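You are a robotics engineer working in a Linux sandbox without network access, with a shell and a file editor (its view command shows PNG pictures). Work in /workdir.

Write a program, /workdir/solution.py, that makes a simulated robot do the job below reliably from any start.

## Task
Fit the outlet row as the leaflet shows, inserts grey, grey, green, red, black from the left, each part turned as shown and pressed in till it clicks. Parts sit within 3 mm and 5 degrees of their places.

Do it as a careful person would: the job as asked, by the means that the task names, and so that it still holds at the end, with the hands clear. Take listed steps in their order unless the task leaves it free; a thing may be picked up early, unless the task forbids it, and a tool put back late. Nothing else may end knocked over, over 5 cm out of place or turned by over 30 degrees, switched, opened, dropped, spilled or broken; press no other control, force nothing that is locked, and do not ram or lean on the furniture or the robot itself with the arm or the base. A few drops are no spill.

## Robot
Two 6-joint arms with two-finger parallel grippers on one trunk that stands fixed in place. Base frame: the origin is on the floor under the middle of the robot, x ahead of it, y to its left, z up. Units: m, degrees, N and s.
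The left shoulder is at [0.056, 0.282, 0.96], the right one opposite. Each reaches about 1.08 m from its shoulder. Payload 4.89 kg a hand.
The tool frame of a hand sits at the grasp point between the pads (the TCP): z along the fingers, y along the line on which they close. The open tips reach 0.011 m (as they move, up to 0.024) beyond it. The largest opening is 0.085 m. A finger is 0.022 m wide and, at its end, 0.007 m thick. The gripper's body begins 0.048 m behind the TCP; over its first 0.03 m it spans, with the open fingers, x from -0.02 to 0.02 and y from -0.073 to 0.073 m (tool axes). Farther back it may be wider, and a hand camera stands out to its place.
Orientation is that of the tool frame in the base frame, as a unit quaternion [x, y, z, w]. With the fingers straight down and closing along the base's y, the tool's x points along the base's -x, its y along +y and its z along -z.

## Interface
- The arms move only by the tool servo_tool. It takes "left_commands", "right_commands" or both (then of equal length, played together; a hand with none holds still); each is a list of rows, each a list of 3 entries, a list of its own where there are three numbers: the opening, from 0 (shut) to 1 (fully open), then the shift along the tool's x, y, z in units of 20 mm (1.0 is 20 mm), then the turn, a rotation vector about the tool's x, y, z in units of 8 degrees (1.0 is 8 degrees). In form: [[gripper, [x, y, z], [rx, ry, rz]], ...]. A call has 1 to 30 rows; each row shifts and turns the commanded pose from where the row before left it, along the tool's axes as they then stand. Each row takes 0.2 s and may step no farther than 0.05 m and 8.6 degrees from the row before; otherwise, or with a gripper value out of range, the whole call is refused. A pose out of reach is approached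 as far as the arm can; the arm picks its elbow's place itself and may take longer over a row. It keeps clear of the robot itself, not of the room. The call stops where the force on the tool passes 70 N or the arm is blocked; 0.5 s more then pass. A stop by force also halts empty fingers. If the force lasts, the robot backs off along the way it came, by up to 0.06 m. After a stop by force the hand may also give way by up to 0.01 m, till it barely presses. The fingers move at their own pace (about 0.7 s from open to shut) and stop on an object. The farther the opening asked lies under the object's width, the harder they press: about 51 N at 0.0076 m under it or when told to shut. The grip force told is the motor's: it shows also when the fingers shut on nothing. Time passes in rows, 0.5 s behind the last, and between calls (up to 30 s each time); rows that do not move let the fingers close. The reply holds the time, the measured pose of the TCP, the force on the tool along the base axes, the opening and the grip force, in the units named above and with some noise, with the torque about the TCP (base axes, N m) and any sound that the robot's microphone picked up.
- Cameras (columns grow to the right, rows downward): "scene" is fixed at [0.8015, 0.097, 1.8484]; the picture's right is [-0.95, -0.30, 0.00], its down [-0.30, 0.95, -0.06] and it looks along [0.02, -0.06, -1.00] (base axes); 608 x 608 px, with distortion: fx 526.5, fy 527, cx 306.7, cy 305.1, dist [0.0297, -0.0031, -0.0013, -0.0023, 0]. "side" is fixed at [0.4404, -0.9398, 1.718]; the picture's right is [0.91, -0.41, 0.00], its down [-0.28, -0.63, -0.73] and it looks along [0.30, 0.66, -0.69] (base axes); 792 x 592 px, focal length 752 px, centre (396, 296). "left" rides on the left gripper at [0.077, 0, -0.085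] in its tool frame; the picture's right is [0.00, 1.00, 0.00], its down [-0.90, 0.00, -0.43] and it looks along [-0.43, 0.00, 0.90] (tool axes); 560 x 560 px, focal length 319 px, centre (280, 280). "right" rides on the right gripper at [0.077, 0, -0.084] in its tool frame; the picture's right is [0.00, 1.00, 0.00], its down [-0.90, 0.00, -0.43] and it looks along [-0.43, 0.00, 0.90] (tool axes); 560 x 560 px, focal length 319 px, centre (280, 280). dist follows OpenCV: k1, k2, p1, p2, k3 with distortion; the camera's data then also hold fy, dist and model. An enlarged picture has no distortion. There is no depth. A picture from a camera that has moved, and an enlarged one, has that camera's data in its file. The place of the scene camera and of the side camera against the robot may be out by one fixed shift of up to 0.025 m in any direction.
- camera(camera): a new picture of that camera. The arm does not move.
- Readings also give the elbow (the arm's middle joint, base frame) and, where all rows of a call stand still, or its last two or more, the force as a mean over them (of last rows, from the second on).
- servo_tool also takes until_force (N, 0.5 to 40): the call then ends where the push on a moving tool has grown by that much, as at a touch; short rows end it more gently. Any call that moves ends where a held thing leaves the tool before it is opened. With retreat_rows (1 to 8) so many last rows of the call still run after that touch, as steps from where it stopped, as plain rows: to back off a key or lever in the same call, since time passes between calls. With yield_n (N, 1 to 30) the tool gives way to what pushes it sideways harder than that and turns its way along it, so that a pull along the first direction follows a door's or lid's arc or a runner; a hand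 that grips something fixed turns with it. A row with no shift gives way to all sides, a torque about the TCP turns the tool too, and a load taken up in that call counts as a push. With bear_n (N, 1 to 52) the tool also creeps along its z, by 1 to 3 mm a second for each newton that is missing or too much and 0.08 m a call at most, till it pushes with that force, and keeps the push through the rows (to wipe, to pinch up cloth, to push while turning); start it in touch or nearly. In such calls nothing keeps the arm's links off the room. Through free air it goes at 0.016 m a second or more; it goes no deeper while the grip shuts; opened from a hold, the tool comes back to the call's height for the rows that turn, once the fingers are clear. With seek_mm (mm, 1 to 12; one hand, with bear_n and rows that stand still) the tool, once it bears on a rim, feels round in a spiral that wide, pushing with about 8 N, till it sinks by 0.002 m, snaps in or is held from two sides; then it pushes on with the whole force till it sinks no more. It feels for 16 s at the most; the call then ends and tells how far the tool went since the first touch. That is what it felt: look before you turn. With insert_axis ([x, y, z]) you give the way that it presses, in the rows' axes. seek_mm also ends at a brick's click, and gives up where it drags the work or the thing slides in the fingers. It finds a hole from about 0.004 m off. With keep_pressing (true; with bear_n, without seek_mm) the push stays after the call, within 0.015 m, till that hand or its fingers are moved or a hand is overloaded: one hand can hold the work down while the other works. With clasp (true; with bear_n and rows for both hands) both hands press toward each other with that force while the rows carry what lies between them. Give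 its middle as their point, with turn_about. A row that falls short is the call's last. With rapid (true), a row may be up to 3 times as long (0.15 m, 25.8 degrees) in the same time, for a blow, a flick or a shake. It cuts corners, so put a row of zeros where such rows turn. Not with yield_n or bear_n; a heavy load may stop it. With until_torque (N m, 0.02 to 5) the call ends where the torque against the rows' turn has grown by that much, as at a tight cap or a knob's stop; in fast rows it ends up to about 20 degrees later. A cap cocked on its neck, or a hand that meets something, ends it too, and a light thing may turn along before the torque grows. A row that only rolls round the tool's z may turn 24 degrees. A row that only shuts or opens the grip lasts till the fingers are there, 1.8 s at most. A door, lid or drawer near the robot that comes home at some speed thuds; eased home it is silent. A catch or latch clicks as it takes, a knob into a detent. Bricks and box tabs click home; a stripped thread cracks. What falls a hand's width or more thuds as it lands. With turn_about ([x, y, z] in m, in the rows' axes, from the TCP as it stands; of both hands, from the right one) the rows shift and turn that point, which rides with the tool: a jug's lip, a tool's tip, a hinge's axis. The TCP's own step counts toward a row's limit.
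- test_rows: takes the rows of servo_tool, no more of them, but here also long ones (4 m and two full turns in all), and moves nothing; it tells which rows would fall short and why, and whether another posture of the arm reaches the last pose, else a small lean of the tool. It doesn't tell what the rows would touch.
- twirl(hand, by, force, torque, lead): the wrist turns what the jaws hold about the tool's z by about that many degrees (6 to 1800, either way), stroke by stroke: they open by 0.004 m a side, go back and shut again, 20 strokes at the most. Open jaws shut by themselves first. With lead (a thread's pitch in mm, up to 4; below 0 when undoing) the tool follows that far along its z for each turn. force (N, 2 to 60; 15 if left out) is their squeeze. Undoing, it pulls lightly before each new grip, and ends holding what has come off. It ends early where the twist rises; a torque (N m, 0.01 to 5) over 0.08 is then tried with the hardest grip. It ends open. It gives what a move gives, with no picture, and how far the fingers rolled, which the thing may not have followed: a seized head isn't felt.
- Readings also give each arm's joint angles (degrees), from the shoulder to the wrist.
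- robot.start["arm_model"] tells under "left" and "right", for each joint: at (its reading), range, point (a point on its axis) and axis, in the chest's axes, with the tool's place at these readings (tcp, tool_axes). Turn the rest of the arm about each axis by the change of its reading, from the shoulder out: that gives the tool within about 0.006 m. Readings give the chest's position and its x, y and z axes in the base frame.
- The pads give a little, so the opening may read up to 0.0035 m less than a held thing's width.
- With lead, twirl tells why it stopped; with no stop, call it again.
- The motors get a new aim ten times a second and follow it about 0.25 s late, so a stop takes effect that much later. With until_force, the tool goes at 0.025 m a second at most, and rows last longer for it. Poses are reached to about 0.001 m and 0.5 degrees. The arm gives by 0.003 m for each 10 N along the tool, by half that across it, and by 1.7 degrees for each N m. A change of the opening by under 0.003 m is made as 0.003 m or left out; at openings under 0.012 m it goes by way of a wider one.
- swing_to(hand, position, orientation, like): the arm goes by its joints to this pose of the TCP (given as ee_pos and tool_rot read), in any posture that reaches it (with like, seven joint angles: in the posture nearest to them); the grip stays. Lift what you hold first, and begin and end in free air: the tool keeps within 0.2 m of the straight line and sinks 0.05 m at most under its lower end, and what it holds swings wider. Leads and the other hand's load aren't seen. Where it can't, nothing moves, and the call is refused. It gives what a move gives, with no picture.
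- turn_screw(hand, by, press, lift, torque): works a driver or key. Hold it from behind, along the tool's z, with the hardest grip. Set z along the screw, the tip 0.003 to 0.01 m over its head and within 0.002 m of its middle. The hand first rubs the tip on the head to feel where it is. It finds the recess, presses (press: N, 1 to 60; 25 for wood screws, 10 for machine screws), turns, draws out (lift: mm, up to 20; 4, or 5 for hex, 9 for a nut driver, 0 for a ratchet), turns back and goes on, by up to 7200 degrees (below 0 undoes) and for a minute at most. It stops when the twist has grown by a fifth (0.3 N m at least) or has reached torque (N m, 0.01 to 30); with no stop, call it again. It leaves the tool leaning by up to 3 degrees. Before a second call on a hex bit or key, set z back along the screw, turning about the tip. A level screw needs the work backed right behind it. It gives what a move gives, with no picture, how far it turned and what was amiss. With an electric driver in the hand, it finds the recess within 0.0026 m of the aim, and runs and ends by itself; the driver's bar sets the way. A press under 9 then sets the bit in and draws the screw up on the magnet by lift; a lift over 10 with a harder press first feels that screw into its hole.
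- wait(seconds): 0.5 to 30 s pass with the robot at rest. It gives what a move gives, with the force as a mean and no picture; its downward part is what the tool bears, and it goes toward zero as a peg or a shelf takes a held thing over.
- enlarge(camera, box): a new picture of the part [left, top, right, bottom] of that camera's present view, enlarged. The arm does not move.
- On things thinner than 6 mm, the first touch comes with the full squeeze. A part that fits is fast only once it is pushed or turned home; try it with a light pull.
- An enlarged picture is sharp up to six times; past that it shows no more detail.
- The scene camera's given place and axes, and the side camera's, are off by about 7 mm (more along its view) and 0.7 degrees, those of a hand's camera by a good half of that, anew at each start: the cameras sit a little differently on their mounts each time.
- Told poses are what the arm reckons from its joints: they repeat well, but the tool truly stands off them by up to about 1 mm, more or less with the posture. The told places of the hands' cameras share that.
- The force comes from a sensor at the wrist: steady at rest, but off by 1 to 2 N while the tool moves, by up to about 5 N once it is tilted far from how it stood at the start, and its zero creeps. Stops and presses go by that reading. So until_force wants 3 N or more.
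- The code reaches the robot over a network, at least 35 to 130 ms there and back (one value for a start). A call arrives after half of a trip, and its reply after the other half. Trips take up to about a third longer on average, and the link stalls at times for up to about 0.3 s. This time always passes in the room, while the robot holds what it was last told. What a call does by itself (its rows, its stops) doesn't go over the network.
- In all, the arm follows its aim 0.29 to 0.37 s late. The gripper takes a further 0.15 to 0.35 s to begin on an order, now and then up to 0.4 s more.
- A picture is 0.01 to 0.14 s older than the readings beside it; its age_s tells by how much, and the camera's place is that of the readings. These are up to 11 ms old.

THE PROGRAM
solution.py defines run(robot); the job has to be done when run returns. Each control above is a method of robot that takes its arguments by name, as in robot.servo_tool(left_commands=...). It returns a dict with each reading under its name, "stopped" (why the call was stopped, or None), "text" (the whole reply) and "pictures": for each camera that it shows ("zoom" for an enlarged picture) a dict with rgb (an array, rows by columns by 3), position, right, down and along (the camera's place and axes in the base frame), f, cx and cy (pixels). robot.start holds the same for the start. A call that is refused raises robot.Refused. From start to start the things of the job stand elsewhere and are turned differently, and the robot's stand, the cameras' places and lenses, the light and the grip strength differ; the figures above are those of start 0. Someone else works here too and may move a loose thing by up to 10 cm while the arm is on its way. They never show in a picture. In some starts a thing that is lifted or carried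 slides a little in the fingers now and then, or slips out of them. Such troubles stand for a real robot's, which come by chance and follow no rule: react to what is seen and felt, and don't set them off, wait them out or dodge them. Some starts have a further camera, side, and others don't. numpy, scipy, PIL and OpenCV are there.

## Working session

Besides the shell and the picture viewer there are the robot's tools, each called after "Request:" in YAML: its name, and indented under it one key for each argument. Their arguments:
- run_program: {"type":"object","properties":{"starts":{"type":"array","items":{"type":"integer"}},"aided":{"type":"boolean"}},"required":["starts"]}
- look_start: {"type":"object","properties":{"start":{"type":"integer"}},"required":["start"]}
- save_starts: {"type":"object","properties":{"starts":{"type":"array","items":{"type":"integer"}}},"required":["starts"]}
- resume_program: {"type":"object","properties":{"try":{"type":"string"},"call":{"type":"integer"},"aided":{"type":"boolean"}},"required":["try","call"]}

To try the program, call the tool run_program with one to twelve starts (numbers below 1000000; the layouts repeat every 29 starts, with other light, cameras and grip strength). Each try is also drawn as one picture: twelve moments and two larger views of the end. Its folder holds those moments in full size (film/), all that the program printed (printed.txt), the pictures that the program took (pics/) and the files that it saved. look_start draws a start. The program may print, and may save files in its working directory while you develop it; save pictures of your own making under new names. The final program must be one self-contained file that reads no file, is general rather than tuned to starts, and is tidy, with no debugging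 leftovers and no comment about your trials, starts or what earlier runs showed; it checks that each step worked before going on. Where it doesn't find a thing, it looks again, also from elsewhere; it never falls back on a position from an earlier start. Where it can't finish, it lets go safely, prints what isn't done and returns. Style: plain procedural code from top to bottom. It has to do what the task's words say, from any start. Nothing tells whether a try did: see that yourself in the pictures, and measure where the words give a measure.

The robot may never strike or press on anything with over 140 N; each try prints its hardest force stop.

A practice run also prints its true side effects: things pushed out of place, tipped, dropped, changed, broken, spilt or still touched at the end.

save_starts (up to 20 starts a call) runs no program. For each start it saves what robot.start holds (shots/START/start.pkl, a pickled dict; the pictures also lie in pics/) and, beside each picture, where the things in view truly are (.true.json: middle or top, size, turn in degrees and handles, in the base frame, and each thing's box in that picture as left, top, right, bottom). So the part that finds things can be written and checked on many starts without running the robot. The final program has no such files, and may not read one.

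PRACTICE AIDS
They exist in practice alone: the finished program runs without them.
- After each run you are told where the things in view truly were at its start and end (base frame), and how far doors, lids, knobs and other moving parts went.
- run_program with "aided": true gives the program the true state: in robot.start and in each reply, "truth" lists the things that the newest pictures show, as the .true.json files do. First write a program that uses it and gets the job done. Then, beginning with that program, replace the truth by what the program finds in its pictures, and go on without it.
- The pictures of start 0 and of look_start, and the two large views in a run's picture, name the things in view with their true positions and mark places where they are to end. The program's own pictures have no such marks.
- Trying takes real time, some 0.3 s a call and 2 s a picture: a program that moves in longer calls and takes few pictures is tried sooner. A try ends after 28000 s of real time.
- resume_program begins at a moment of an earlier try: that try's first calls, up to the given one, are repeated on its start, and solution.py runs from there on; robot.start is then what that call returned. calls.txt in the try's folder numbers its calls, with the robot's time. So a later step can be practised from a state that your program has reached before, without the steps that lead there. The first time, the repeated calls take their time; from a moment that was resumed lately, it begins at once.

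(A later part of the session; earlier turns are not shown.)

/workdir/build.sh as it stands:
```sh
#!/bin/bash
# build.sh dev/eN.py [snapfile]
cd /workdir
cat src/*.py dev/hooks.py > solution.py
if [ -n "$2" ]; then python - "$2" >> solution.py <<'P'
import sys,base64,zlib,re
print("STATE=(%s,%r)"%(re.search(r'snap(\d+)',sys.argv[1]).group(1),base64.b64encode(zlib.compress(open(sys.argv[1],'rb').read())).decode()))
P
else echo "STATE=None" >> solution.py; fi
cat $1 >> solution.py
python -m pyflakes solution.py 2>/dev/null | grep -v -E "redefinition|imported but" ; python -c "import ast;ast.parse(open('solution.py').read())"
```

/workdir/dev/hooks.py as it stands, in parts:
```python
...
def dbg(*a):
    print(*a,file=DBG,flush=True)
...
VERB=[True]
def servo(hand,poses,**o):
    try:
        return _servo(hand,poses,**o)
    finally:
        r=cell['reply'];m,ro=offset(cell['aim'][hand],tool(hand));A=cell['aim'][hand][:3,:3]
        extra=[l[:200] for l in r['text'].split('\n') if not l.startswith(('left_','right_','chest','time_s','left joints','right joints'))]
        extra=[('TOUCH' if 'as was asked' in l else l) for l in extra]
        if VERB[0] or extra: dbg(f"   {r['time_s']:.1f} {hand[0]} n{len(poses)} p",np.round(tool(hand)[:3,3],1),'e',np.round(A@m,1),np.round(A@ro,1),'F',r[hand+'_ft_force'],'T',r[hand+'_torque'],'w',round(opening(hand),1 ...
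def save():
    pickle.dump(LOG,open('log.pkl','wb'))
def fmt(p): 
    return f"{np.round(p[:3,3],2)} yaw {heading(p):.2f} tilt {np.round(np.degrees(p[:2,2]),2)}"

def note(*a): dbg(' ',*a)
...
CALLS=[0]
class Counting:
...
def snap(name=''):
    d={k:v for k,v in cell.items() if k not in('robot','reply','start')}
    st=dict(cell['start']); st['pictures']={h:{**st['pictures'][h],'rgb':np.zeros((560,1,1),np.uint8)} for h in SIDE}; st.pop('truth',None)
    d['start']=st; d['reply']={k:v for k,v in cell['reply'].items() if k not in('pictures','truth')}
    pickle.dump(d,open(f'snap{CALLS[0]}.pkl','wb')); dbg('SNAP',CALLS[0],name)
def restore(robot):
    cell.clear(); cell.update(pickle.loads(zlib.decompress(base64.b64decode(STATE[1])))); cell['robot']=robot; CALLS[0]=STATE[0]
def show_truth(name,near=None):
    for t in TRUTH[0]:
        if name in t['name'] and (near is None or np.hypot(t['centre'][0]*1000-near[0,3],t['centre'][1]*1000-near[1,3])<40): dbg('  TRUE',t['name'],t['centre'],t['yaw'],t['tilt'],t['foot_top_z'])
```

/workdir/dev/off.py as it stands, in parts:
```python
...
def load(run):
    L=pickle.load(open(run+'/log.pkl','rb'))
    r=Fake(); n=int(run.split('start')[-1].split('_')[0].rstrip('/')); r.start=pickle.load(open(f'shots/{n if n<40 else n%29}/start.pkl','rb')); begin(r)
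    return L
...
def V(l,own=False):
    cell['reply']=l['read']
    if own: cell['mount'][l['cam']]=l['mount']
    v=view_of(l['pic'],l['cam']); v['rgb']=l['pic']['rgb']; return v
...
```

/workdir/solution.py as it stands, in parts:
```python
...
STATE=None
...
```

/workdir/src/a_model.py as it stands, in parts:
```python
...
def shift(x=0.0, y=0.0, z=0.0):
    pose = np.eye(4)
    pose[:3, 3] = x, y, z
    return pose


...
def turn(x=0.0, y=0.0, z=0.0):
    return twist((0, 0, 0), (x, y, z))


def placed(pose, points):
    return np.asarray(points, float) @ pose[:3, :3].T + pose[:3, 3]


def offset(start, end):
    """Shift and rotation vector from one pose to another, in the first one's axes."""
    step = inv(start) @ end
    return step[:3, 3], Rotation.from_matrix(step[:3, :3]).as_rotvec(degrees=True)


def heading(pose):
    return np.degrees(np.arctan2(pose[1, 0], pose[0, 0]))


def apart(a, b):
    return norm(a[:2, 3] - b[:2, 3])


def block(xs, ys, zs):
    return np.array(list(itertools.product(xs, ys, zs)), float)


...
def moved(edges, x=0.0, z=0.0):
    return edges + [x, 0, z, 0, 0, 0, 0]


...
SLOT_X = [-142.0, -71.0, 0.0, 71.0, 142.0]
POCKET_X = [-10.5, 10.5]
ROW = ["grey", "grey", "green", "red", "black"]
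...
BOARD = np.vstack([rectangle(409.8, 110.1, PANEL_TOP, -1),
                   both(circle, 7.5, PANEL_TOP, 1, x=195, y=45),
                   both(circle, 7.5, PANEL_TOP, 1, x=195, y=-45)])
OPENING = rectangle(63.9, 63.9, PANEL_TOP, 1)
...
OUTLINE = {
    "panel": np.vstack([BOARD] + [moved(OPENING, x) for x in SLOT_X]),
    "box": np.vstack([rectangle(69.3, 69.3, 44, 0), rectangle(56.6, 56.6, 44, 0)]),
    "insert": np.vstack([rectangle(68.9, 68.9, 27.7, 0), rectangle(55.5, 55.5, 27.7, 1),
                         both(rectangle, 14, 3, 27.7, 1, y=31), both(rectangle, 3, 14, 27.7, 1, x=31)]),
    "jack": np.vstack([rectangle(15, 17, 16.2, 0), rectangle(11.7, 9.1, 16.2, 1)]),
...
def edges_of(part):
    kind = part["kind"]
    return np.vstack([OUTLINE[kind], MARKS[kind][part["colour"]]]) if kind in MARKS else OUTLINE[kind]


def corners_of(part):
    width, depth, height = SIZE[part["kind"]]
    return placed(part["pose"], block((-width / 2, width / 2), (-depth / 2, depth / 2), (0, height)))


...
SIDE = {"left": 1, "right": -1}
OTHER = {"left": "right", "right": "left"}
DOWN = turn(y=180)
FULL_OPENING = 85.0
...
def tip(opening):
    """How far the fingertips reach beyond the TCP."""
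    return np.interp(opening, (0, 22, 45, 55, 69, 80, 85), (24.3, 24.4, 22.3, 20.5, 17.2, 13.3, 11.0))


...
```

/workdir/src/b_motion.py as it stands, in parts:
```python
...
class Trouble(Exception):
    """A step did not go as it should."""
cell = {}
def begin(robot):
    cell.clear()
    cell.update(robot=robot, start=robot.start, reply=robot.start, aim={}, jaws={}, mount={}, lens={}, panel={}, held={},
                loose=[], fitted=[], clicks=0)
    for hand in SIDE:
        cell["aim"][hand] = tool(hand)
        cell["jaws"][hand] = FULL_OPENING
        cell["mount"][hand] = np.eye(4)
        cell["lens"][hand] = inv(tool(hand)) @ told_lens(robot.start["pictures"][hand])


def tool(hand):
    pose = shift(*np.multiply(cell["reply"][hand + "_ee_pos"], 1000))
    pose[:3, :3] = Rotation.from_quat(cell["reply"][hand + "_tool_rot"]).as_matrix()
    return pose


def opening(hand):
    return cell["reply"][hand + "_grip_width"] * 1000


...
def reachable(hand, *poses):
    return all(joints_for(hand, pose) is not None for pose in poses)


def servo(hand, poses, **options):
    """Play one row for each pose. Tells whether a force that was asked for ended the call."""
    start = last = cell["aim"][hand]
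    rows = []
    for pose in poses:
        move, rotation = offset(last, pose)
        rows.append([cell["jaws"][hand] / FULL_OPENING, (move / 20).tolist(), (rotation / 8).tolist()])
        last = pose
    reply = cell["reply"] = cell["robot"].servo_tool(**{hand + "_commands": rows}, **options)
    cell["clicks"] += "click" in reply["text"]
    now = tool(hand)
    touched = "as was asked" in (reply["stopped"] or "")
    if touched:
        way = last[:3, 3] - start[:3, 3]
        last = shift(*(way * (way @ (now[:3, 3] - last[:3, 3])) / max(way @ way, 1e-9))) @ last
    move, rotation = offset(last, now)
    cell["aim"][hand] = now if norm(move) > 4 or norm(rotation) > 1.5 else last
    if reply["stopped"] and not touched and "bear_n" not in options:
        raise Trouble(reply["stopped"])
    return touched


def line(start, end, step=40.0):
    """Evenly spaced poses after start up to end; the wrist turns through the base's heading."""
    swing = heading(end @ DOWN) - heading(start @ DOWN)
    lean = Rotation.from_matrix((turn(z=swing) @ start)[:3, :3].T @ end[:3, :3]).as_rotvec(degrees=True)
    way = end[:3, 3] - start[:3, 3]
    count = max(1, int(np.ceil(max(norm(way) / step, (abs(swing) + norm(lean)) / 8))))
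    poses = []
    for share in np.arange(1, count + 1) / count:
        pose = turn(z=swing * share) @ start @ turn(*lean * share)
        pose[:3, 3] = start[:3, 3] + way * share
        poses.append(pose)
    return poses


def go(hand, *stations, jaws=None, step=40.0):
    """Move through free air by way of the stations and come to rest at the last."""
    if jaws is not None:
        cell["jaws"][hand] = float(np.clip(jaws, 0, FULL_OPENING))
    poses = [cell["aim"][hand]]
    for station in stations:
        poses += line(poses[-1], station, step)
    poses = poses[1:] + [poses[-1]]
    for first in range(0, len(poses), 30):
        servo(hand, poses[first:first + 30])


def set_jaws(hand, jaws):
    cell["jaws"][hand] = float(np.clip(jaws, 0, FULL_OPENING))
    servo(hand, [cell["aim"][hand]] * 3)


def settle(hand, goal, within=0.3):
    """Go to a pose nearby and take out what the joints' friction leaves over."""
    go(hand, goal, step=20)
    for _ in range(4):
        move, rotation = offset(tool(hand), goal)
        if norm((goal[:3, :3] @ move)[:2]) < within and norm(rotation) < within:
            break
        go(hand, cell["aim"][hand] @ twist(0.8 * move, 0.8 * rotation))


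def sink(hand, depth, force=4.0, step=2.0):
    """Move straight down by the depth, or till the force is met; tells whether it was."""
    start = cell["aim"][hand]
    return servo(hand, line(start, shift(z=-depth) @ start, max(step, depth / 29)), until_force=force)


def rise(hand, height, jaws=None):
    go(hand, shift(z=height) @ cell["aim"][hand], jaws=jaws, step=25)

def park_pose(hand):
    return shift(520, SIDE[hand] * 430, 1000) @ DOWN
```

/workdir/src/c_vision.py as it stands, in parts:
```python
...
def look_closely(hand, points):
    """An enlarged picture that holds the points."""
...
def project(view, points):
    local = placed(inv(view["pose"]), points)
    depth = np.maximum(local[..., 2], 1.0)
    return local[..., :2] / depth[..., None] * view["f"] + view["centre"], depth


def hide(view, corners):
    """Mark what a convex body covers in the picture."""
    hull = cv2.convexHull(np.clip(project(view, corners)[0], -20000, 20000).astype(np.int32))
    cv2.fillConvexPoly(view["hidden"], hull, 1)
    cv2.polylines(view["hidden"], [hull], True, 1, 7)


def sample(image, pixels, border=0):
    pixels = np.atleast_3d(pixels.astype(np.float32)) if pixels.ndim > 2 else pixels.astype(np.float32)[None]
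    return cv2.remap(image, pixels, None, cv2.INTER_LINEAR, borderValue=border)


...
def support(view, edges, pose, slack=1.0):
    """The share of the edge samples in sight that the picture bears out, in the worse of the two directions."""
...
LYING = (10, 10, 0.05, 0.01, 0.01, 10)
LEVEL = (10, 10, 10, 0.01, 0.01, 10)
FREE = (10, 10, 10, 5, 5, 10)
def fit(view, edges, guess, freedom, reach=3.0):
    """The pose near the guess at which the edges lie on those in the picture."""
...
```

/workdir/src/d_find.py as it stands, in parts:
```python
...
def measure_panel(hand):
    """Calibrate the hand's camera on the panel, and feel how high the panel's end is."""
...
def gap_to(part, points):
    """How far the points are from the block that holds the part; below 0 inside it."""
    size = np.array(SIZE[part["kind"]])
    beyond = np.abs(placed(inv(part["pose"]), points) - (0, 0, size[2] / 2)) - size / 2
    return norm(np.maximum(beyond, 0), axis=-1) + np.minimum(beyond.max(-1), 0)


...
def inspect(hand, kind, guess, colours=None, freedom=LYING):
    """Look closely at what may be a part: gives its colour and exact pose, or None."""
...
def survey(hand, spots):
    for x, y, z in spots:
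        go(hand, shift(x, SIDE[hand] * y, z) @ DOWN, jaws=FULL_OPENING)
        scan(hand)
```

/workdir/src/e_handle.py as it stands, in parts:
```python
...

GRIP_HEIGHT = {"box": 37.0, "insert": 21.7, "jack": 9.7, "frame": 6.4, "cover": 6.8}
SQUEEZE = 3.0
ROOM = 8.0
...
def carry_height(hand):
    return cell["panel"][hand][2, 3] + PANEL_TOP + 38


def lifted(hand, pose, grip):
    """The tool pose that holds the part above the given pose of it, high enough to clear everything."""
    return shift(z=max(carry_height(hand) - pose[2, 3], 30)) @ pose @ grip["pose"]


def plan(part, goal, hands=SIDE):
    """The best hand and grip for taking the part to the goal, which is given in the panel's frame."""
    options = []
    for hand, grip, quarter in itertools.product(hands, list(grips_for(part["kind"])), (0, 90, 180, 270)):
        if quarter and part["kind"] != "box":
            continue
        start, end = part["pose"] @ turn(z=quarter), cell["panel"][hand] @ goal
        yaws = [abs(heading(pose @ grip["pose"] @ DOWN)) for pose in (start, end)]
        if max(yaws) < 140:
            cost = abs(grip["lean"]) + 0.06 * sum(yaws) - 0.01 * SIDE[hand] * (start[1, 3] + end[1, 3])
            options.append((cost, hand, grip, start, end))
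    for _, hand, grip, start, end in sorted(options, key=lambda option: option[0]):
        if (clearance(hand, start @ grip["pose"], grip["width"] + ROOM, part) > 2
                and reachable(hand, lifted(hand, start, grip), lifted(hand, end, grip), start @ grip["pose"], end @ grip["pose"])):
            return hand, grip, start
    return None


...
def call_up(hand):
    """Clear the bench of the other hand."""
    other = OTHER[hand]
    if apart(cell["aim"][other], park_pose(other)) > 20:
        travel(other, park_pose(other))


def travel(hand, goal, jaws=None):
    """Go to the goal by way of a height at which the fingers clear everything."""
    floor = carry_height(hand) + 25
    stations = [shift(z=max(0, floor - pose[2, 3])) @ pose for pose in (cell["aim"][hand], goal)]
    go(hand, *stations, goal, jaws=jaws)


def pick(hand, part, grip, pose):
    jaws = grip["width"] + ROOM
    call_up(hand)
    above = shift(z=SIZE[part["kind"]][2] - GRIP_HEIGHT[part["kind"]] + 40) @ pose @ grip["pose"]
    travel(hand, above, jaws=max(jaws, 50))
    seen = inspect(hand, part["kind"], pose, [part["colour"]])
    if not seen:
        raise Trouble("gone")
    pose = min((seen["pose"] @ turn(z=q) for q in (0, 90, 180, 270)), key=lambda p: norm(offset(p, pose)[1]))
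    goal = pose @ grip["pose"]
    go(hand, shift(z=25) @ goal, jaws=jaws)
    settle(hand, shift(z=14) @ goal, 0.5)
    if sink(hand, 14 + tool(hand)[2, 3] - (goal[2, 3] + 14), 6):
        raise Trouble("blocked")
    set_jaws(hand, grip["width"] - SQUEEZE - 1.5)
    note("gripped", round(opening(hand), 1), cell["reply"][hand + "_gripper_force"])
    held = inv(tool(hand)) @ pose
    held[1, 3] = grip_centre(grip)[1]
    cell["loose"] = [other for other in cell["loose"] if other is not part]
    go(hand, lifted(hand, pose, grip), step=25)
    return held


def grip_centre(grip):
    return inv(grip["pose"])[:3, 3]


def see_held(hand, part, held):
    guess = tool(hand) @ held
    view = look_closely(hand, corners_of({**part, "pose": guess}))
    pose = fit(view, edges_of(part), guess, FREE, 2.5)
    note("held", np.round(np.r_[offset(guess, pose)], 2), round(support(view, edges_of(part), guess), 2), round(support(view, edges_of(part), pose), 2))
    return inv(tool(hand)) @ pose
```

View /tmp/m.png

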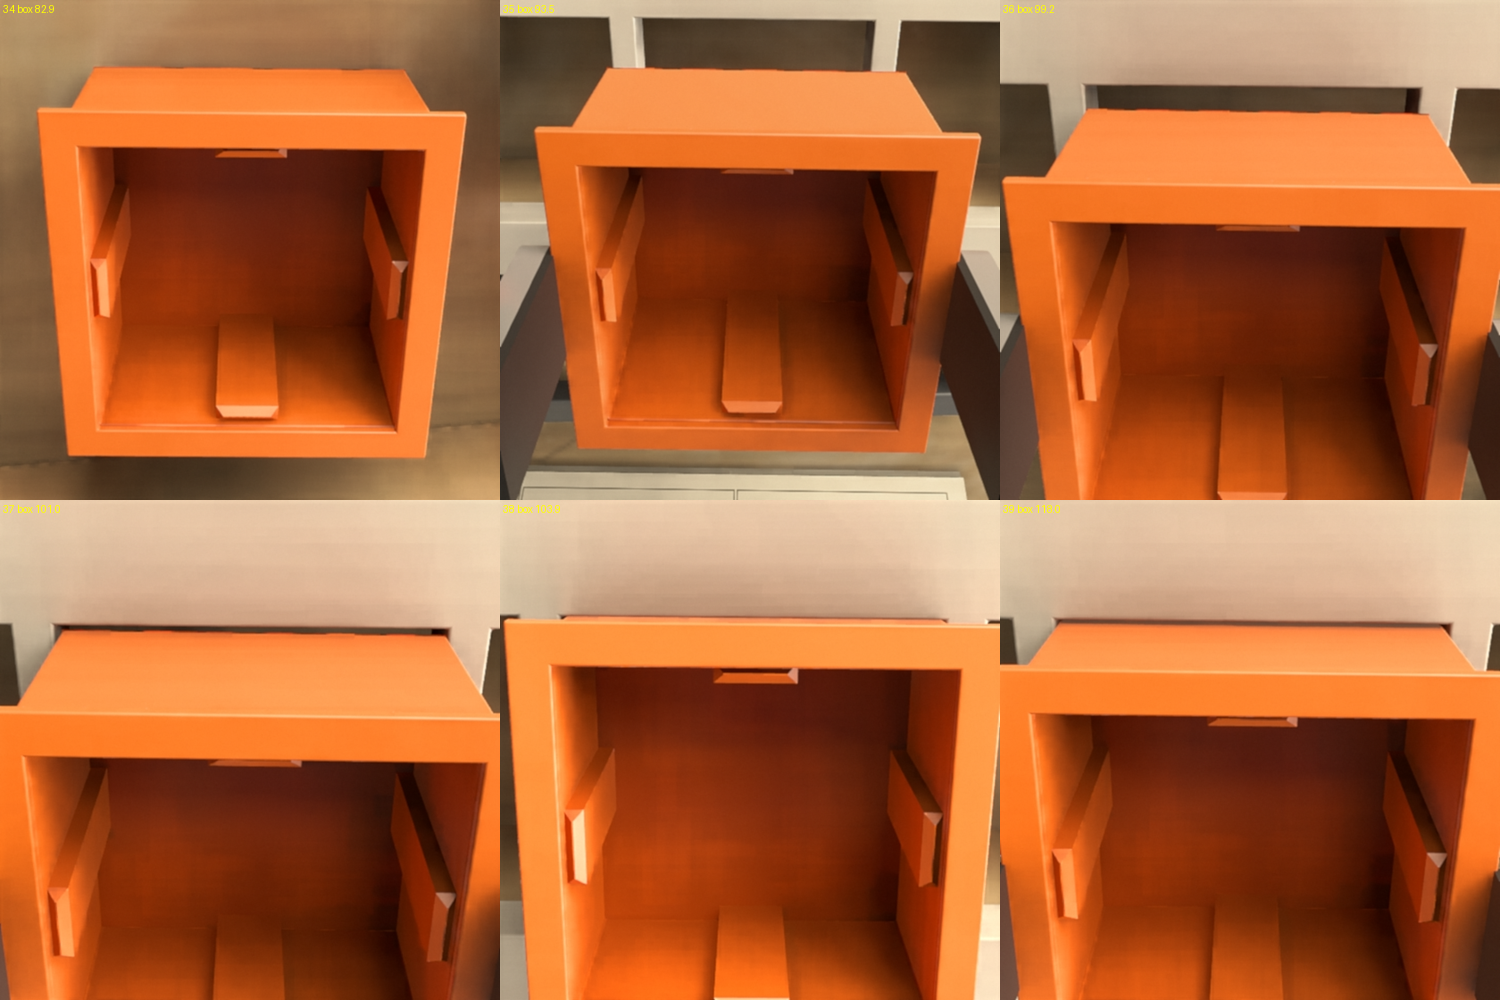

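```bash
cd /workdir && sed -i 's/^for f in sorted(glob.glob(.src/def note(*a): pass\n&/' dev/off.py && cat >> dev/off.py <<'E'
def flat(v,pose,z,half=45,res=0.125):
    """Picture resampled on the plane at height z of the part's frame; rows are +y downward, columns +x."""
    s=np.arange(-half,half+1e-6,res);X,Y=np.meshgrid(s,s)
    im=sample(np.ascontiguousarray(v['rgb']),project(v,placed(pose,np.dstack([X,Y,np.full_like(X,z)])))[0])
    return im[...,::-1].copy()
def profile(v,pose,z,axis,lo,hi,off,w=3):
    s=np.arange(lo,hi,0.02);o=np.linspace(off-w,off+w,9);S,O=np.meshgrid(s,o)
    P=np.dstack([S,O,np.full_like(S,z)] if axis==0 else [O,S,np.full_like(S,z)])
    pr=sample(v['image'],project(v,placed(pose,P))[0]).mean(0)
    pr=cv2.GaussianBlur(pr,(1,0),sigmaX=0.1,sigmaY=4)
    d=np.gradient(pr,axis=0)*50;m=norm(d,axis=1)
    return [(round(float(s[i]),2),int(m[i]*np.sign(d[i].sum()))) for i in range(1,len(s)-1) if m[i]>m[i-1] and m[i]>=m[i+1] and m[i]>12]
E
cat > /tmp/t4.py <<'E'
exec(open('/workdir/dev/off.py').read())
run='runs/009_start1';L=load(run);C=pickle.load(open(run+'/snap60.pkl','rb'))
boxes=[p for p in C['loose'] if p['kind']=='box']
for i,l in enumerate(L[:35]):
    if l['tag']=='cal' or l['pic']['f']<500: continue
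    v=V(l,True)
    for p in boxes:
        u=project(v,placed(p['pose'],[[0,0,22]]))[0][0]
        if np.abs(u-280).max()>70 or v['f']>1800: continue
        q=fit(v,OUTLINE['box'],p['pose'],LYING,3)
        q=min((q@turn(z=a) for a in(0,90,180,270)),key=lambda a:placed(inv(a),v['pose'][:3,3])[1])
        print(i,'lens',np.round(placed(inv(q),v['pose'][:3,3])))
        print('   x',profile(v,q,44,0,-37,-26,15),profile(v,q,44,0,26,37,15))
        print('   y',profile(v,q,44,1,-37,-26,15),profile(v,q,44,1,26,37,15))
        print('   foot y',profile(v,q,0,1,-34,-28,15), 'x',profile(v,q,0,0,-34,-28,-15),profile(v,q,0,0,28,34,-15))
E
python /tmp/t4.py
```

```text
6 lens [  8. -42. 343.]
   x [(-34.62, 145), (-34.2, -148), (-28.6, -227), (-26.8, -24)] [(26.16, 136), (27.84, 121), (28.4, 184), (28.96, -118), (34.56, -180)]
   y [(-34.62, 249), (-28.96, 87), (-28.38, -306)] [(28.56, 226), (34.2, 95), (34.66, -93)]
   foot y [(-33.54, 223)] x [(-33.86, -102), (-32.56, -42), (-31.28, -17), (-30.46, 12), (-29.8, -18), (-28.92, -71)] [(28.74, 115), (29.88, 36), (30.52, 35), (31.36, 121), (31.98, -100)]
7 lens [ 24. -53. 343.]
   x [(-34.64, 249), (-28.96, 84), (-28.38, -74), (-27.28, -30)] [(27.82, 230), (28.58, 200), (34.2, 116), (34.62, -150)]
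   y [(-34.64, 295), (-34.08, -101), (-28.34, -306)] [(26.18, 51), (27.1, 32), (28.44, 92), (28.98, -124), (34.62, -151)]
   foot y [(-31.92, 263), (-31.28, -96)] x [(-33.8, -30), (-32.22, -16), (-31.58, -15), (-30.72, -14), (-29.24, -35)] [(28.36, 204), (29.24, 174)]
8 lens [  23. -171.  343.]
   x [(-34.68, 222), (-28.98, 56), (-28.3, -43), (-27.26, -30), (-26.2, -15)] [(27.86, 245), (28.56, 149), (34.26, 105), (34.7, -134)]
   y [(-36.78, 12), (-36.42, 12), (-34.96, 73), (-34.16, -129), (-28.4, -303)] [(27.08, 86), (27.68, -55), (28.34, 85), (29.0, -108), (34.68, -216), (35.88, -53)]
   foot y [(-30.98, -15), (-29.3, 100)] x [] [(31.8, 34), (32.34, -51)]
9 lens [ 195. -257.  343.]
   x [(-34.6, 100), (-34.12, -59), (-28.48, -210), (-27.62, 15), (-26.98, -30)] [(33.8, -47), (34.08, -48), (34.4, -53), (34.64, -54), (34.94, -49), (35.28, -50), (35.56, -52), (35.84, -51), (36.14, -50), (36.44, -51), (36.72, -53)]
   y [(-34.7, 82), (-33.88, -107), (-28.16, -243)] []
   foot y [(-30.56, -16), (-28.2, 82)] x [] [(29.32, -96), (30.78, 19)]
29 lens [ -50. -266.  321.]
   x [(-34.8, 93), (-34.12, -161), (-28.22, -322)] [(27.82, 65), (28.92, -132), (34.7, -105)]
   y [(-35.74, 19), (-34.7, 46), (-28.3, -169)] [(26.2, 22), (26.96, -17), (28.32, 59), (34.88, -147)]
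   foot y [(-29.92, -31), (-28.2, 71)] x [(-31.2, 155), (-29.78, -98)] []
34 lens [  2. -78. 184.]
   x [(-34.42, 235), (-34.02, -83), (-28.4, -229), (-26.98, -18), (-26.22, -14)] [(26.6, 42), (27.16, 41), (28.3, 20), (28.94, -90), (34.62, -203)]
   y [(-34.56, 72), (-34.08, -127), (-28.36, -339)] [(26.94, 90), (27.56, -71), (28.3, 73), (28.96, -81), (34.64, -280)]
   foot y [(-29.96, 162)] x [] []
```

```bash
cd /workdir && python - <<'E'
s=open('src/b_motion.py').read()
s=s.replace("reply=robot.start, aim={}, jaws={}","reply=robot.start, jaws={}").replace('''        cell["aim"][hand] = tool(hand)
        cell["jaws"]''','''        cell["jaws"]''')
a=s.index('def servo(');b=s.index('def line(')
s=s[:a]+'''def servo(hand, poses, **options):
    """Play one row for each pose. Tells whether a force that was asked for ended the call."""
    rows = []
    for last, pose in zip([tool(hand)] + poses, poses):
        move, rotation = offset(last, pose)
        rows.append([cell["jaws"][hand] / FULL_OPENING, (move / 20).tolist(), (rotation / 8).tolist()])
    reply = cell["reply"] = cell["robot"].servo_tool(**{hand + "_commands": rows}, **options)
    cell["clicks"] += "click" in reply["text"]
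    touched = "as was asked" in (reply["stopped"] or "")
    if reply["stopped"] and not touched and "bear_n" not in options:
        raise Trouble(reply["stopped"])
    return touched


'''+s[b:]
a=s.index('def go(');b=s.index('def park_pose(')
s=s[:a]+'''def go(hand, *stations, jaws=None, step=40.0):
    """Move through free air by way of the stations and come to rest at the last."""
    if jaws is not None:
        cell["jaws"][hand] = float(np.clip(jaws, 0, FULL_OPENING))
    poses = [tool(hand)]
    for station in stations:
        poses += line(poses[-1], station, step)
    poses = poses[1:] + [poses[-1]]
    for first in range(0, len(poses), 30):
        servo(hand, poses[first:first + 30])


def set_jaws(hand, jaws):
    cell["jaws"][hand] = float(np.clip(jaws, 0, FULL_OPENING))
    servo(hand, [tool(hand)] * 3)


def ease_down(hand, goal, heights):
    """Come down over the goal in steps, each of which takes out the error left by the one before."""
    for height in heights:
        go(hand, shift(z=height) @ goal, step=20)
        note("ease", height, np.round(tool(hand)[:3, 3] - (shift(z=height) @ goal)[:3, 3], 1), np.round(offset(goal, tool(hand))[1], 2))


def sink(hand, depth, force=4.0, step=2.0):
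    """Move straight down by the depth, or till the force is met; tells whether it was."""
    return servo(hand, line(tool(hand), shift(z=-depth) @ tool(hand), max(step, depth / 29)), until_force=force)


def rise(hand, height, jaws=None):
    go(hand, shift(z=height) @ tool(hand), jaws=jaws, step=25)


'''+s[b:]
open('src/b_motion.py','w').write(s)
s=open('src/e_handle.py').read()
s=s.replace('cell["aim"][other]','tool(other)').replace('cell["aim"][hand]','tool(hand)')
s=s.replace('''    go(hand, shift(z=25) @ goal, jaws=jaws)
    settle(hand, shift(z=14) @ goal, 0.5)
    if sink(hand, 14 + tool(hand)[2, 3] - (goal[2, 3] + 14), 6):''','''    go(hand, shift(z=30) @ goal, jaws=jaws)
    ease_down(hand, goal, (24, 18))
    if sink(hand, tool(hand)[2, 3] - goal[2, 3], 6):''')
s=s.replace('''    held = inv(tool(hand)) @ pose
''','''    held = inv(tool(hand)) @ pose
    see_held(hand, part, held)
''')
open('src/e_handle.py','w').write(s)
h=open('dev/hooks.py').read()
a=h.index("        r=cell['reply'];m,ro=");b=h.index("def save")
h=h[:a]+'''        r=cell['reply'];m,ro=offset(poses[-1],tool(hand));A=poses[-1][:3,:3]
        extra=[l[:260] for l in r['text'].split('\\n') if not l.startswith(('left_','right_','chest','time_s','left joints','right joints'))]
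        extra=[('TOUCH' if 'as was asked' in l else l) for l in extra]
        if VERB[0] or [e for e in extra if e!='TOUCH']: dbg(f"   {CALLS[0]} {r['time_s']:.0f}s {hand[0]}",vec(tool(hand)[:3,3]),*(('e',vec(A@m),vec(A@ro)) if not o else ()),'F',vec(r[hand+'_ft_force']),'w',round(opening(hand),1),round(r[hand+'_gripper_force']),*(o.items() if o else ()),*extra)
def vec(v,n=1): return '['+' '.join(f'{a:.{n}f}' for a in v)+']'
'''+h[b:]
a=h.index("def fmt(p)");b=h.index("def note(")
h=h[:a]+'''def fmt(p): return f"{vec(p[:3,3])} yaw {heading(p):.1f}"+(f" tilt {vec(np.degrees(p[:2,2]))}" if p[2,2]<.99999 else '')

'''+h[b:]
open('dev/hooks.py','w').write(h)
E
cat > dev/e7.py <<'E'
def run(robot):
    robot=Counting(robot)
    try:
        restore(robot); VERB[0]=False; TAG[0]='box'
        goal=shift(SLOT_X[1],0,9.7)
        part=min((p for p in cell['loose'] if p['kind']=='box'),key=lambda p:apart(p['pose'],cell['panel']['left']@goal))
        hand,grip,pose=plan(part,goal); dbg('plan',hand,grip['lean'],fmt(pose@grip['pose']@DOWN))
        held=pick(hand,part,grip,pose)
        end=cell['panel'][hand]@goal
        go(hand,lifted(hand,end,grip))
        see_held(hand,part,held)
        snap()
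        aim=end@inv(held)
        ease_down(hand,aim,(62,56,52,48,45)); VERB[0]=True
        look_closely(hand,corners_of({**part,'pose':shift(z=25)@end}))
        sink(hand,47,4)
        left=tool(hand)[2,3]-aim[2,3]
        dbg('left over',left)
        if left>20: return
        look_closely(hand,corners_of({**part,'pose':end}))
        set_jaws(hand,grip['width']+6); rise(hand,25)
        look_closely(hand,corners_of({**part,'pose':end})); show_truth('box',end)
        top=shift(z=44+tip(58))@end@turn(z=90)@DOWN
        go(hand,shift(z=20)@top,jaws=58)
        snap()
        sink(hand,22,4,1); dbg('height',tool(hand)[2,3]-top[2,3])
        for f in (8,15,25,35,45):
            servo(hand,[tool(hand)]*4,bear_n=f); dbg('height',f,tool(hand)[2,3]-top[2,3])
        rise(hand,25); sink(hand,24,4,1); dbg('height',tool(hand)[2,3]-top[2,3])
        rise(hand,30); look_closely(hand,corners_of({**part,'pose':end})); show_truth('box',end)
    finally:
        save()
E
./build.sh dev/e7.py runs/009_start1/snap60.pkl; sed -n 58,61p runs/009_start1/calls.txt
```

```text
58 74.1 s servo_tool
59 74.1 s camera
60 78.5 s servo_tool
61 82.9 s servo_tool
```

Request:
resume_program:
  try: "009_start1"
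  call: 60
  aided: true

```text
start 1: the program ran to its end; ended at 127 s after 33 calls; force stops 0; side effects: none; picture: runs/010_start1/film.png
truly, at the start (base frame, m): flush box middle [0.925, 0.272, 0.762], turned -86.0 degrees; flush box middle [0.678, 0.101, 0.762], turned -95.0 degrees; flush box middle [0.701, 0.003, 0.762], turned -97.0 degrees; flush box middle [0.688, -0.114, 0.762], turned -96.0 degrees; flush box middle [0.948, -0.258, 0.762], turned -70.0 degrees; power insert middle [0.723, 0.255, 0.758], turned -27.0 degrees; power insert middle [0.863, 0.371, 0.758], turned -98.0 degrees; charger insert middle [0.825, 0.28, 0.758], turned -94.0 degrees; aerial insert middle [0.966, 0.4, 0.761], turned 27.0 degrees; data insert middle [0.707, 0.422, 0.758], turned -87.0 degrees; network jack middle [0.671, -0.185, 0.748], turned -104.0 degrees; network jack middle [0.732, -0.22, 0.748], turned -108.0 degrees; five-way frame middle [0.939, -0.009, 0.746], turned -88.0 degrees; power cover middle [0.696, -0.416, 0.747], turned -83.0 degrees; power cover middle [0.82, -0.248, 0.747], turned -14.0 degrees; charger cover middle [0.722, -0.282, 0.747], turned -87.0 degrees
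truly, at the end (base frame, m): flush box middle [0.925, 0.272, 0.762], turned -86.0 degrees; flush box middle [0.678, 0.101, 0.762], turned -95.0 degrees; flush box middle [0.82, 0.071, 0.772], turned -90.0 degrees; flush box middle [0.688, -0.114, 0.762], turned -96.0 degrees; flush box middle [0.948, -0.258, 0.762], turned -70.0 degrees; power insert middle [0.723, 0.255, 0.758], turned -27.0 degrees; power insert middle [0.863, 0.371, 0.758], turned -98.0 degrees; charger insert middle [0.825, 0.28, 0.758], turned -94.0 degrees; aerial insert middle [0.966, 0.4, 0.761], turned 27.0 degrees; data insert middle [0.707, 0.422, 0.758], turned -87.0 degrees; network jack middle [0.671, -0.185, 0.748], turned -104.0 degrees; network jack middle [0.732, -0.22, 0.748], turned -108.0 degrees; five-way frame middle [0.939, -0.009, 0.746], turned -88.0 degrees; power cover middle [0.696, -0.416, 0.747], turned -83.0 degrees; power cover middle [0.82, -0.248, 0.747], turned -14.0 degrees; charger cover middle [0.722, -0.282, 0.747], turned -87.0 degrees
```

```bash
cd /workdir && cat runs/010_start1/dbg.txt | cut -c1-420
```

```text
plan left 0 [701.1 4.1 794.4] yaw -6.9
  inspect left box None [701.4 3.9 740.2] yaw -96.9 [0.79] []
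  ease 24 [-0.  -0.1 -0.5] [0.24 0.21 0.01]
  ease 18 [ 0.2 -0.1  0.7] [0.24 0.21 0.01]
  gripped 69.1 19.4
  held [-0.01 -1.29  0.97 -1.26 -0.23 -0.36] 0.7 0.73
  held [-0.2  -1.33  0.72 -1.41 -0.21 -0.38] 0.68 0.73
SNAP 71 
  ease 62 [-0.1 -0.8 -0. ] [-0.11 -0.35 -0.16]
  ease 56 [ 0.5  0.2 -0. ] [0.01 0.34 0.3 ]
  ease 52 [ 0.2  0.2 -0.4] [ 0.35 -0.12 -0.16]
  ease 48 [0.2 0.1 0.6] [-0.33 -0.12 -0.16]
  ease 45 [-0.1 -0.7 -0.7] [0.01 0.34 0.3 ]
   78 105s l [820.2 71.3 809.0] F [0.2 0.4 0.3] w 69.1 20 ('until_force', 4) TOUCH
left over 5.4886188090756605
   80 107s l [820.2 71.2 809.0] e [0.0 -0.1 -0.0] [0.1 -0.0 -0.0] F [0.3 0.2 -0.3] w 75.2 0
   81 108s l [819.9 71.4 833.8] e [-0.3 0.2 -0.2] [0.0 -0.0 -0.0] F [-0.4 0.5 -0.5] w 75.2 0
  TRUE flush box [0.82, 0.071, 0.773] -90.0 0 [0.751, 0.795]
   83 110s l [820.2 71.8 833.9] e [-0.2 0.2 0.2] [-0.3 -0.2 0.1] F [0.0 0.9 -0.5] w 58.4 0
SNAP 83 
   84 115s l [820.6 71.7 814.4] F [-0.1 0.5 0.9] w 58.4 0 ('until_force', 4) TOUCH
height 0.707142857142685
   85 116s l [820.7 71.7 814.0] F [-2.0 1.4 7.8] w 58.4 1 ('bear_n', 8)
height 8 0.3071428571427077
   86 118s l [820.9 71.6 813.8] F [-4.1 1.2 14.8] w 59.2 4 ('bear_n', 15)
height 15 0.10714285714266225
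   87 120s l [821.2 71.8 812.5] F [-3.3 2.0 22.3] w 57.3 7 ('bear_n', 25) heard: snap
height 25 -1.1928571428572923
   88 122s l [821.4 70.9 810.6] F [-8.3 2.9 32.7] w 61.6 14 ('bear_n', 35)
height 35 -3.0928571428572695
   89 123s l [821.4 71.2 810.0] F [-10.0 3.1 44.5] w 62.4 19 ('bear_n', 45)
height 45 -3.6928571428572923
   90 124s l [821.1 71.6 812.8] e [-0.3 0.4 -22.2] [-0.2 0.3 -0.0] F [1.3 0.1 3.6] w 58.4 0
   91 126s l [821.3 71.5 813.5] F [-0.8 0.8 2.1] w 57.6 0 ('until_force', 4) TOUCH
height -0.19285714285729227
   92 127s l [821.1 71.6 841.8] e [-0.2 0.1 -1.7] [0.1 -0.0 0.0] F [-0.1 0.8 -1.1] w 57.6 0
  TRUE flush box [0.82, 0.071, 0.772] -90.0 0 [0.75, 0.794]
```

```bash
cd /workdir && python - <<'E'
s=open('src/b_motion.py').read()
s=s.replace('''    cell["clicks"] += "click" in reply["text"]
''','''    cell["clicks"] += any(row.startswith("heard") and ("snap" in row or "click" in row) for row in reply["text"].split("\\n"))
''')
a=s.index('def ease_down(');b=s.index('def sink(')
s=s[:a]+'''def line_up(hand, goal, within=0.25):
    """Reach the goal exactly. Each try comes in the same way, so the joints' friction repeats and cancels."""
    run_up = shift(2, 2, 5) @ goal
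    for attempt in range(5):
        go(hand, run_up, goal, step=25)
        miss = goal[:3, 3] - tool(hand)[:3, 3]
        note("line", vec(-miss), vec(offset(goal, tool(hand))[1]))
        if norm(miss[:2]) < within and abs(miss[2]) < 1.5:
            break
        if attempt:
            goal = shift(*miss) @ tool(hand)
            run_up = shift(2, 2, 5) @ goal


'''+s[b:]
s=s.replace('''    go(hand, shift(z=height) @ tool(hand), jaws=jaws, step=25)
''','''    """Go straight up, also out of a push that the arm has given way to."""
    goal = tool(hand)[2, 3] + height
    for _ in range(3):
        if goal - tool(hand)[2, 3] > 3:
            go(hand, shift(z=goal - tool(hand)[2, 3]) @ tool(hand), jaws=jaws, step=25)
''')
open('src/b_motion.py','w').write(s)
s=open('src/e_handle.py').read()
s=s[:s.index('def pick(')]
s=s.replace('"frame": 6.4,','"frame": 7.4,')
s=s.replace('''def plan(part, goal, hands=SIDE):''','''def plan(part, goal, most_lean):''').replace("itertools.product(hands, list(","itertools.product(SIDE, list(")
s=s.replace('''        if quarter and part["kind"] != "box":
''','''        if abs(grip["lean"]) > most_lean or quarter and part["kind"] != "box":
''')
s+='''def pick(hand, part, grip, pose):
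    """Take the part and lift it. Gives its pose in the tool's frame."""
    kind, jaws = part["kind"], grip["width"] + ROOM
    call_up(hand)
    travel(hand, shift(z=68 - GRIP_HEIGHT[kind]) @ pose @ grip["pose"], jaws=max(jaws, 45))
    seen = inspect(hand, kind, pose, [part["colour"]])
    if not seen:
        cell["loose"] = [other for other in cell["loose"] if other is not part]
        raise Trouble(f"the {kind} is not where it was")
    pose = min((seen["pose"] @ turn(z=quarter) for quarter in (0, 90, 180, 270)), key=lambda p: norm(offset(p, pose)[1]))
    goal = pose @ grip["pose"]
    cell["jaws"][hand] = jaws
    line_up(hand, shift(z=56 - GRIP_HEIGHT[kind]) @ goal, 0.8)
    if sink(hand, tool(hand)[2, 3] - goal[2, 3], 6, 3):
        raise Trouble(f"the fingers met something on the way to the {kind}")
    set_jaws(hand, grip["width"] - SQUEEZE - 1.5)
    note("gripped", round(opening(hand), 1), cell["reply"][hand + "_gripper_force"], vec(tool(hand)[:3, 3] - goal[:3, 3]))
    held = inv(tool(hand)) @ pose
    held[1, 3] = inv(grip["pose"])[1, 3]
    held[:3, :3] = turn(*offset(inv(grip["pose"]), held)[1] * 0)[:3, :3] @ inv(grip["pose"])[:3, :3]
    cell["loose"] = [other for other in cell["loose"] if other is not part]
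    go(hand, shift(z=lifted(hand, pose, grip)[2, 3] - goal[2, 3]) @ tool(hand), step=25)
    return held


def see_held(hand, part, held):
    guess = tool(hand) @ held
    view = look_closely(hand, corners_of({**part, "pose": guess}))
    pose = fit(view, edges_of(part), guess, LYING, 2.5)
    free = fit(view, edges_of(part), guess, FREE, 2.5)
    note("held", vec(np.r_[offset(guess, pose)][[0, 1, 5]], 2), round(support(view, edges_of(part), pose), 2),
         "free", vec(np.r_[offset(guess, free)]), round(support(view, edges_of(part), free), 2))
    return inv(tool(hand)) @ pose


def set_down(hand, part, grip, held, goal):
    pose = cell["panel"][hand] @ goal
    go(hand, lifted(hand, pose, grip))
    go(hand, shift(z=48) @ pose @ inv(held))
    sink(hand, 52, 5, 3)
    note("set down", vec((tool(hand) @ held)[:3, 3] - pose[:3, 3]))
    part["pose"] = pose
    cell["loose"].append(part)
    set_jaws(hand, grip["width"] + ROOM)
    rise(hand, 60)


def relay(part, goal):
    """Move the part to a free spot from which it can be taken to the goal with an upright hand."""
    panel = cell["panel"]["left"]
    others = [other for other in cell["loose"] if other is not part]
    options = []
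    for x, y in itertools.product(range(-330, 331, 15), (-110, -125, -140)):
        spot = shift(x, y, 0)
        corners = placed(panel @ spot, OUTLINE[part["kind"]][:, :3] * (1, 1, 0))
        gap = min([gap_to(other, corners).min() for other in others] + [40])
        if gap > 15:
            options.append((abs(x) * 0.1 - gap + abs(y + 125) * 0.1, spot))
    for _, spot in sorted(options, key=lambda option: option[0])[:10]:
        way = plan(part, spot, 30)
        if way:
            hand, grip, pose = way
            note("relay", hand, grip["lean"], vec(spot[:3, 3]))
            set_down(hand, part, grip, pick(hand, part, grip, pose), spot)
            return
    raise Trouble(f"the {part['kind']} cannot be reached")


# ---------------------------------------------------------------- fitting

SEAT = {"box": 9.8, "insert": 27.6, "jack": 48.0, "frame": 55.3, "cover": 57.9}
ENTRY = {"box": 42.0, "insert": 26.2, "jack": 16.2, "frame": 14.0, "cover": 10.0}
MOST_LEAN = {"box": 25, "insert": 20, "jack": 10, "frame": 30, "cover": 10}
PRESS = {"box": (57, 44), "insert": (0, 36.6), "jack": (0, 16.2), "frame": (64, 12.4), "cover": (0, 13.3)}


def receiver(kind, goal):
    """The edges that show where a part goes, in the panel's frame."""
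    x = goal[0, 3]
    slot = min(SLOT_X, key=lambda slot: abs(slot - x))
    if kind == "box":
        taken = [part["goal"][0, 3] for part in cell["fitted"]]
        return np.vstack([BOARD] + [moved(OPENING, slot) for slot in SLOT_X if slot not in taken])
    if kind == "insert":
        return moved(OUTLINE["box"], slot, SEAT["box"])
    if kind == "jack":
        return moved(edges_of({"kind": "insert", "colour": "black"}), slot, SEAT["insert"])
    if kind == "frame":
        return np.vstack([moved(edges_of({"kind": "insert", "colour": colour}), slot, SEAT["insert"]) for colour, slot in zip(ROW, SLOT_X)])
    return moved(OUTLINE["frame"], 0, SEAT["frame"])


def see_goal(hand, part, held, goal):
    kind = part["kind"]
    nominal = cell["panel"][hand] @ goal
    width = {"box": 55, "insert": 42, "jack": 42, "frame": 180, "cover": 45}[kind]
    view = look_closely(hand, placed(nominal, block((-width, width), (-50, 50), (ENTRY[kind],))))
    if kind == "frame":
        for y in (-34.8, 34.8):
            hide(view, placed(tool(hand) @ held, block((-184, 184), (y - 7, y + 7), (0, 12.4))))
        for x in (-177.5, -106.5, -35.5, 35.5, 106.5, 177.5):
            hide(view, placed(tool(hand) @ held, block((x - 7.5, x + 7.5), (-41, 41), (0, 12.4))))
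    else:
        hide(view, corners_of({**part, "pose": tool(hand) @ held}))
    edges = receiver(kind, goal) - np.r_[goal[:3, 3], 0, 0, 0, 0]
    pose = fit(view, edges, nominal, LYING, 2.5)
    level = fit(view, edges, nominal, LEVEL, 2.5)
    note("goal", vec(np.r_[offset(nominal, pose)][[0, 1, 5]], 2), round(support(view, edges, pose), 2), "level", vec(offset(nominal, level)[0], 2), round(support(view, edges, level), 2))
    return pose


def put_in(hand, part, grip, held, goal):
    kind = part["kind"]
    go(hand, shift(z=max(ENTRY[kind] + 28, carry_height(hand) - (cell["panel"][hand] @ goal)[2, 3])) @ cell["panel"][hand] @ goal @ grip["pose"])
    held = see_held(hand, part, held)
    end = see_goal(hand, part, held, goal)
    aim = shift(*(end[:3, 3] - (end @ grip["pose"] @ held)[:3, 3])) @ end @ grip["pose"]
    line_up(hand, shift(z=ENTRY[kind] + 4) @ aim)
    look_closely(hand, corners_of({**part, "pose": tool(hand) @ held}))
    sink(hand, ENTRY[kind] + 6, 5)
    left = tool(hand)[2, 3] - aim[2, 3]
    note("left over", round(left, 1), "of", ENTRY[kind])
    if left > ENTRY[kind] - 2:
        servo(hand, [tool(hand)] * 3, bear_n=10, seek_mm=3, insert_axis=(-tool(hand)[2, :3]).tolist())
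        left = tool(hand)[2, 3] - aim[2, 3]
        note("left over", round(left, 1), "of", ENTRY[kind], vec(tool(hand)[:3, 3] - aim[:3, 3]))
        if left > ENTRY[kind] - 2:
            raise Trouble("does not go in")
    set_jaws(hand, grip["width"] + 5)
    rise(hand, 25)
    look_closely(hand, corners_of({**part, "pose": end}))
    return end


def press(hand, part, goal, end):
    kind = part["kind"]
    jaws, height = PRESS[kind]
    for lean, hand in itertools.product((0, 10, 20), (hand, OTHER[hand])):
        top = cell["panel"][hand] @ goal @ shift(z=height) @ turn(z=90) @ turn(y=-lean) @ DOWN @ shift(z=-tip(jaws))
        if reachable(hand, top, shift(z=50) @ top):
            break
    call_up(hand)
    clicks = cell["clicks"]
    if apart(tool(hand), top) > 60:
        travel(hand, shift(z=30) @ top, jaws=jaws)
    else:
        go(hand, shift(z=max(22, tool(hand)[2, 3] - top[2, 3])) @ top, jaws=jaws)
    line_up(hand, shift(z=14) @ top, 0.8)
    sink(hand, 26, 4, 2)
    heights = [tool(hand)[2, 3] - top[2, 3]]
    for force in (15, 25, 35, 45, 52):
        if cell["clicks"] > clicks:
            break
        servo(hand, [tool(hand)] * 4, bear_n=force)
        heights.append(tool(hand)[2, 3] - top[2, 3])
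    rise(hand, 6)
    sink(hand, 12, 4, 1)
    note("press", hand, lean, vec(heights), "after", round(tool(hand)[2, 3] - top[2, 3], 1), "click" if cell["clicks"] > clicks else "NO CLICK")
    rise(hand, 35)
    look_closely(hand, corners_of({**part, "pose": end}))
    return cell["clicks"] > clicks


def fit_part(kind, colour, x):
    goal = shift(x, 0, SEAT[kind])
    for _ in range(2):
        parts = [part for part in cell["loose"] if (part["kind"], part["colour"]) == (kind, colour)]
        part = min(parts, key=lambda part: apart(part["pose"], cell["panel"]["left"] @ goal))
        way = plan(part, goal, MOST_LEAN[kind])
        if way:
            break
        relay(part, goal)
    hand, grip, pose = way
    note("direct", hand, grip["lean"], fmt(pose @ grip["pose"] @ DOWN))
    held = pick(hand, part, grip, pose)
    end = put_in(hand, part, grip, held, goal)
    if not press(hand, part, goal, end):
        raise Trouble("no click")
    cell["fitted"].append({**part, "pose": end, "goal": goal})


def steps():
    return ([("box", None, SLOT_X[i]) for i in (2, 1, 3, 0, 4)]
            + [("insert", colour, x) for colour, x in zip(ROW, SLOT_X)]
            + [("jack", None, SLOT_X[4] + x) for x in POCKET_X]
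            + [("frame", None, 0.0)]
            + [("cover", colour, x) for colour, x in zip(ROW, SLOT_X)])
'''
open('src/e_handle.py','w').write(s)
E
cat > dev/e8.py <<'E'
def run(robot):
    robot=Counting(robot); VERB[0]=False
    try:
        if STATE: restore(robot)
        else:
            begin(robot)
            cell['to do']=steps()
            for h in SIDE: go(h,park_pose(h))
            for h in SIDE:
                TAG[0]='cal'; measure_panel(h); dbg(h,'panel',fmt(cell['panel'][h]))
                TAG[0]='survey'; survey(h,[(760,60,1000),(760,300,980),(880,330,980)])
                go(h,park_pose(h))
        while cell['to do']:
            step=cell['to do'][0]; snap(str(step)); TAG[0]=str(step[:2])
            fit_part(*step); show_truth(step[0],cell['fitted'][-1]['pose'])
            cell['to do'].pop(0)
    except Trouble as t:
        dbg('TROUBLE',t)
    finally:
        save()
E
./build.sh dev/e8.py
```

```text
(no output)
```

Request:
run_program:
  starts: [1]
  aided: true

```text
start 1: the program ran to its end; ended at 116 s after 88 calls; force stops 0; side effects: ow box2 is still touched; picture: runs/011_start1/film.png
truly, at the start (base frame, m): flush box middle [0.925, 0.272, 0.762], turned -86.0 degrees; flush box middle [0.678, 0.101, 0.762], turned -95.0 degrees; flush box middle [0.701, 0.003, 0.762], turned -97.0 degrees; flush box middle [0.688, -0.114, 0.762], turned -96.0 degrees; flush box middle [0.948, -0.258, 0.762], turned -70.0 degrees; power insert middle [0.723, 0.255, 0.758], turned -27.0 degrees; power insert middle [0.863, 0.371, 0.758], turned -98.0 degrees; charger insert middle [0.825, 0.28, 0.758], turned -94.0 degrees; aerial insert middle [0.966, 0.4, 0.761], turned 27.0 degrees; data insert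 middle [0.707, 0.422, 0.758], turned -87.0 degrees; network jack middle [0.671, -0.185, 0.748], turned -104.0 degrees; network jack middle [0.732, -0.22, 0.748], turned -108.0 degrees; five-way frame middle [0.939, -0.009, 0.746], turned -88.0 degrees; power cover middle [0.696, -0.416, 0.747], turned -83.0 degrees; power cover middle [0.82, -0.248, 0.747], turned -14.0 degrees; charger cover middle [0.722, -0.282, 0.747], turned -87.0 degrees
truly, at the end (base frame, m): flush box middle [0.925, 0.272, 0.762], turned -86.0 degrees; flush box middle [0.678, 0.101, 0.762], turned -95.0 degrees; flush box middle [0.82, 0.0, 0.772], turned -90.0 degrees; flush box middle [0.688, -0.114, 0.762], turned -96.0 degrees; flush box middle [0.948, -0.258, 0.762], turned -70.0 degrees; power insert middle [0.723, 0.255, 0.758], turned -27.0 degrees; power insert middle [0.863, 0.371, 0.758], turned -98.0 degrees; charger insert middle [0.825, 0.28, 0.758], turned -94.0 degrees; aerial insert middle [0.966, 0.4, 0.761], turned 27.0 degrees; data insert middle [0.707, 0.422, 0.758], turned -87.0 degrees; network jack middle [0.671, -0.185, 0.748], turned -104.0 degrees; network jack middle [0.732, -0.22, 0.748], turned -108.0 degrees; five-way frame middle [0.939, -0.009, 0.746], turned -88.0 degrees; power cover middle [0.696, -0.416, 0.747], turned -83.0 degrees; power cover middle [0.82, -0.248, 0.747], turned -14.0 degrees; charger cover middle [0.722, -0.282, 0.747], turned -87.0 degrees
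```

```bash
cd /workdir && sed -n '/SNAP/,$p' runs/011_start1/dbg.txt | cut -c1-520
```

```text
SNAP 63 ('box', None, 0.0)
  direct left 0 [701.1 4.0 794.4] yaw -7.1
  inspect left box None [701.3 4.3 740.1] yaw -97.0 [0.81] []
  line [0.1 -0.3 -0.2] [-0.2 0.1 0.4]
  gripped 69.1 20.0 [0.2 0.1 -0.1]
  held [-0.61 0.73 0.15] 0.77 free [-0.1 -1.1 1.3 -1.2 -0.5 -0.1] 0.71
  goal [-0.23 0.56 0.05] 0.17 level [1.29 -1.76 8.88] 0.04
  line [1.1 -0.2 0.4] [-0.3 0.0 -0.3]
  line [-0.3 0.1 0.3] [0.3 -0.0 0.2]
  line [-0.1 0.6 -0.4] [0.0 0.0 0.0]
  line [0.2 -0.7 0.4] [0.0 0.0 0.0]
  line [-0.0 0.2 0.0] [0.0 0.0 0.0]
  left over 5.0 of 42.0
  line [-0.3 0.4 -0.4] [-0.3 0.1 -0.3]
   87 114s l [820.0 0.4 813.2] F [-5.8 0.4 24.7] w 56.3 10 ('bear_n', 25) heard: snap
   88 116s l [820.0 0.6 813.5] e [0.0 0.2 -5.7] [0.1 0.1 0.0] F [-2.3 1.3 3.1] w 57.3 0 stopped in row 2 (left hand): the held thing left the tool; the commanded pose is now the measured one
TROUBLE stopped in row 2 (left hand): the held thing left the tool; the commanded pose is now the measured one
```

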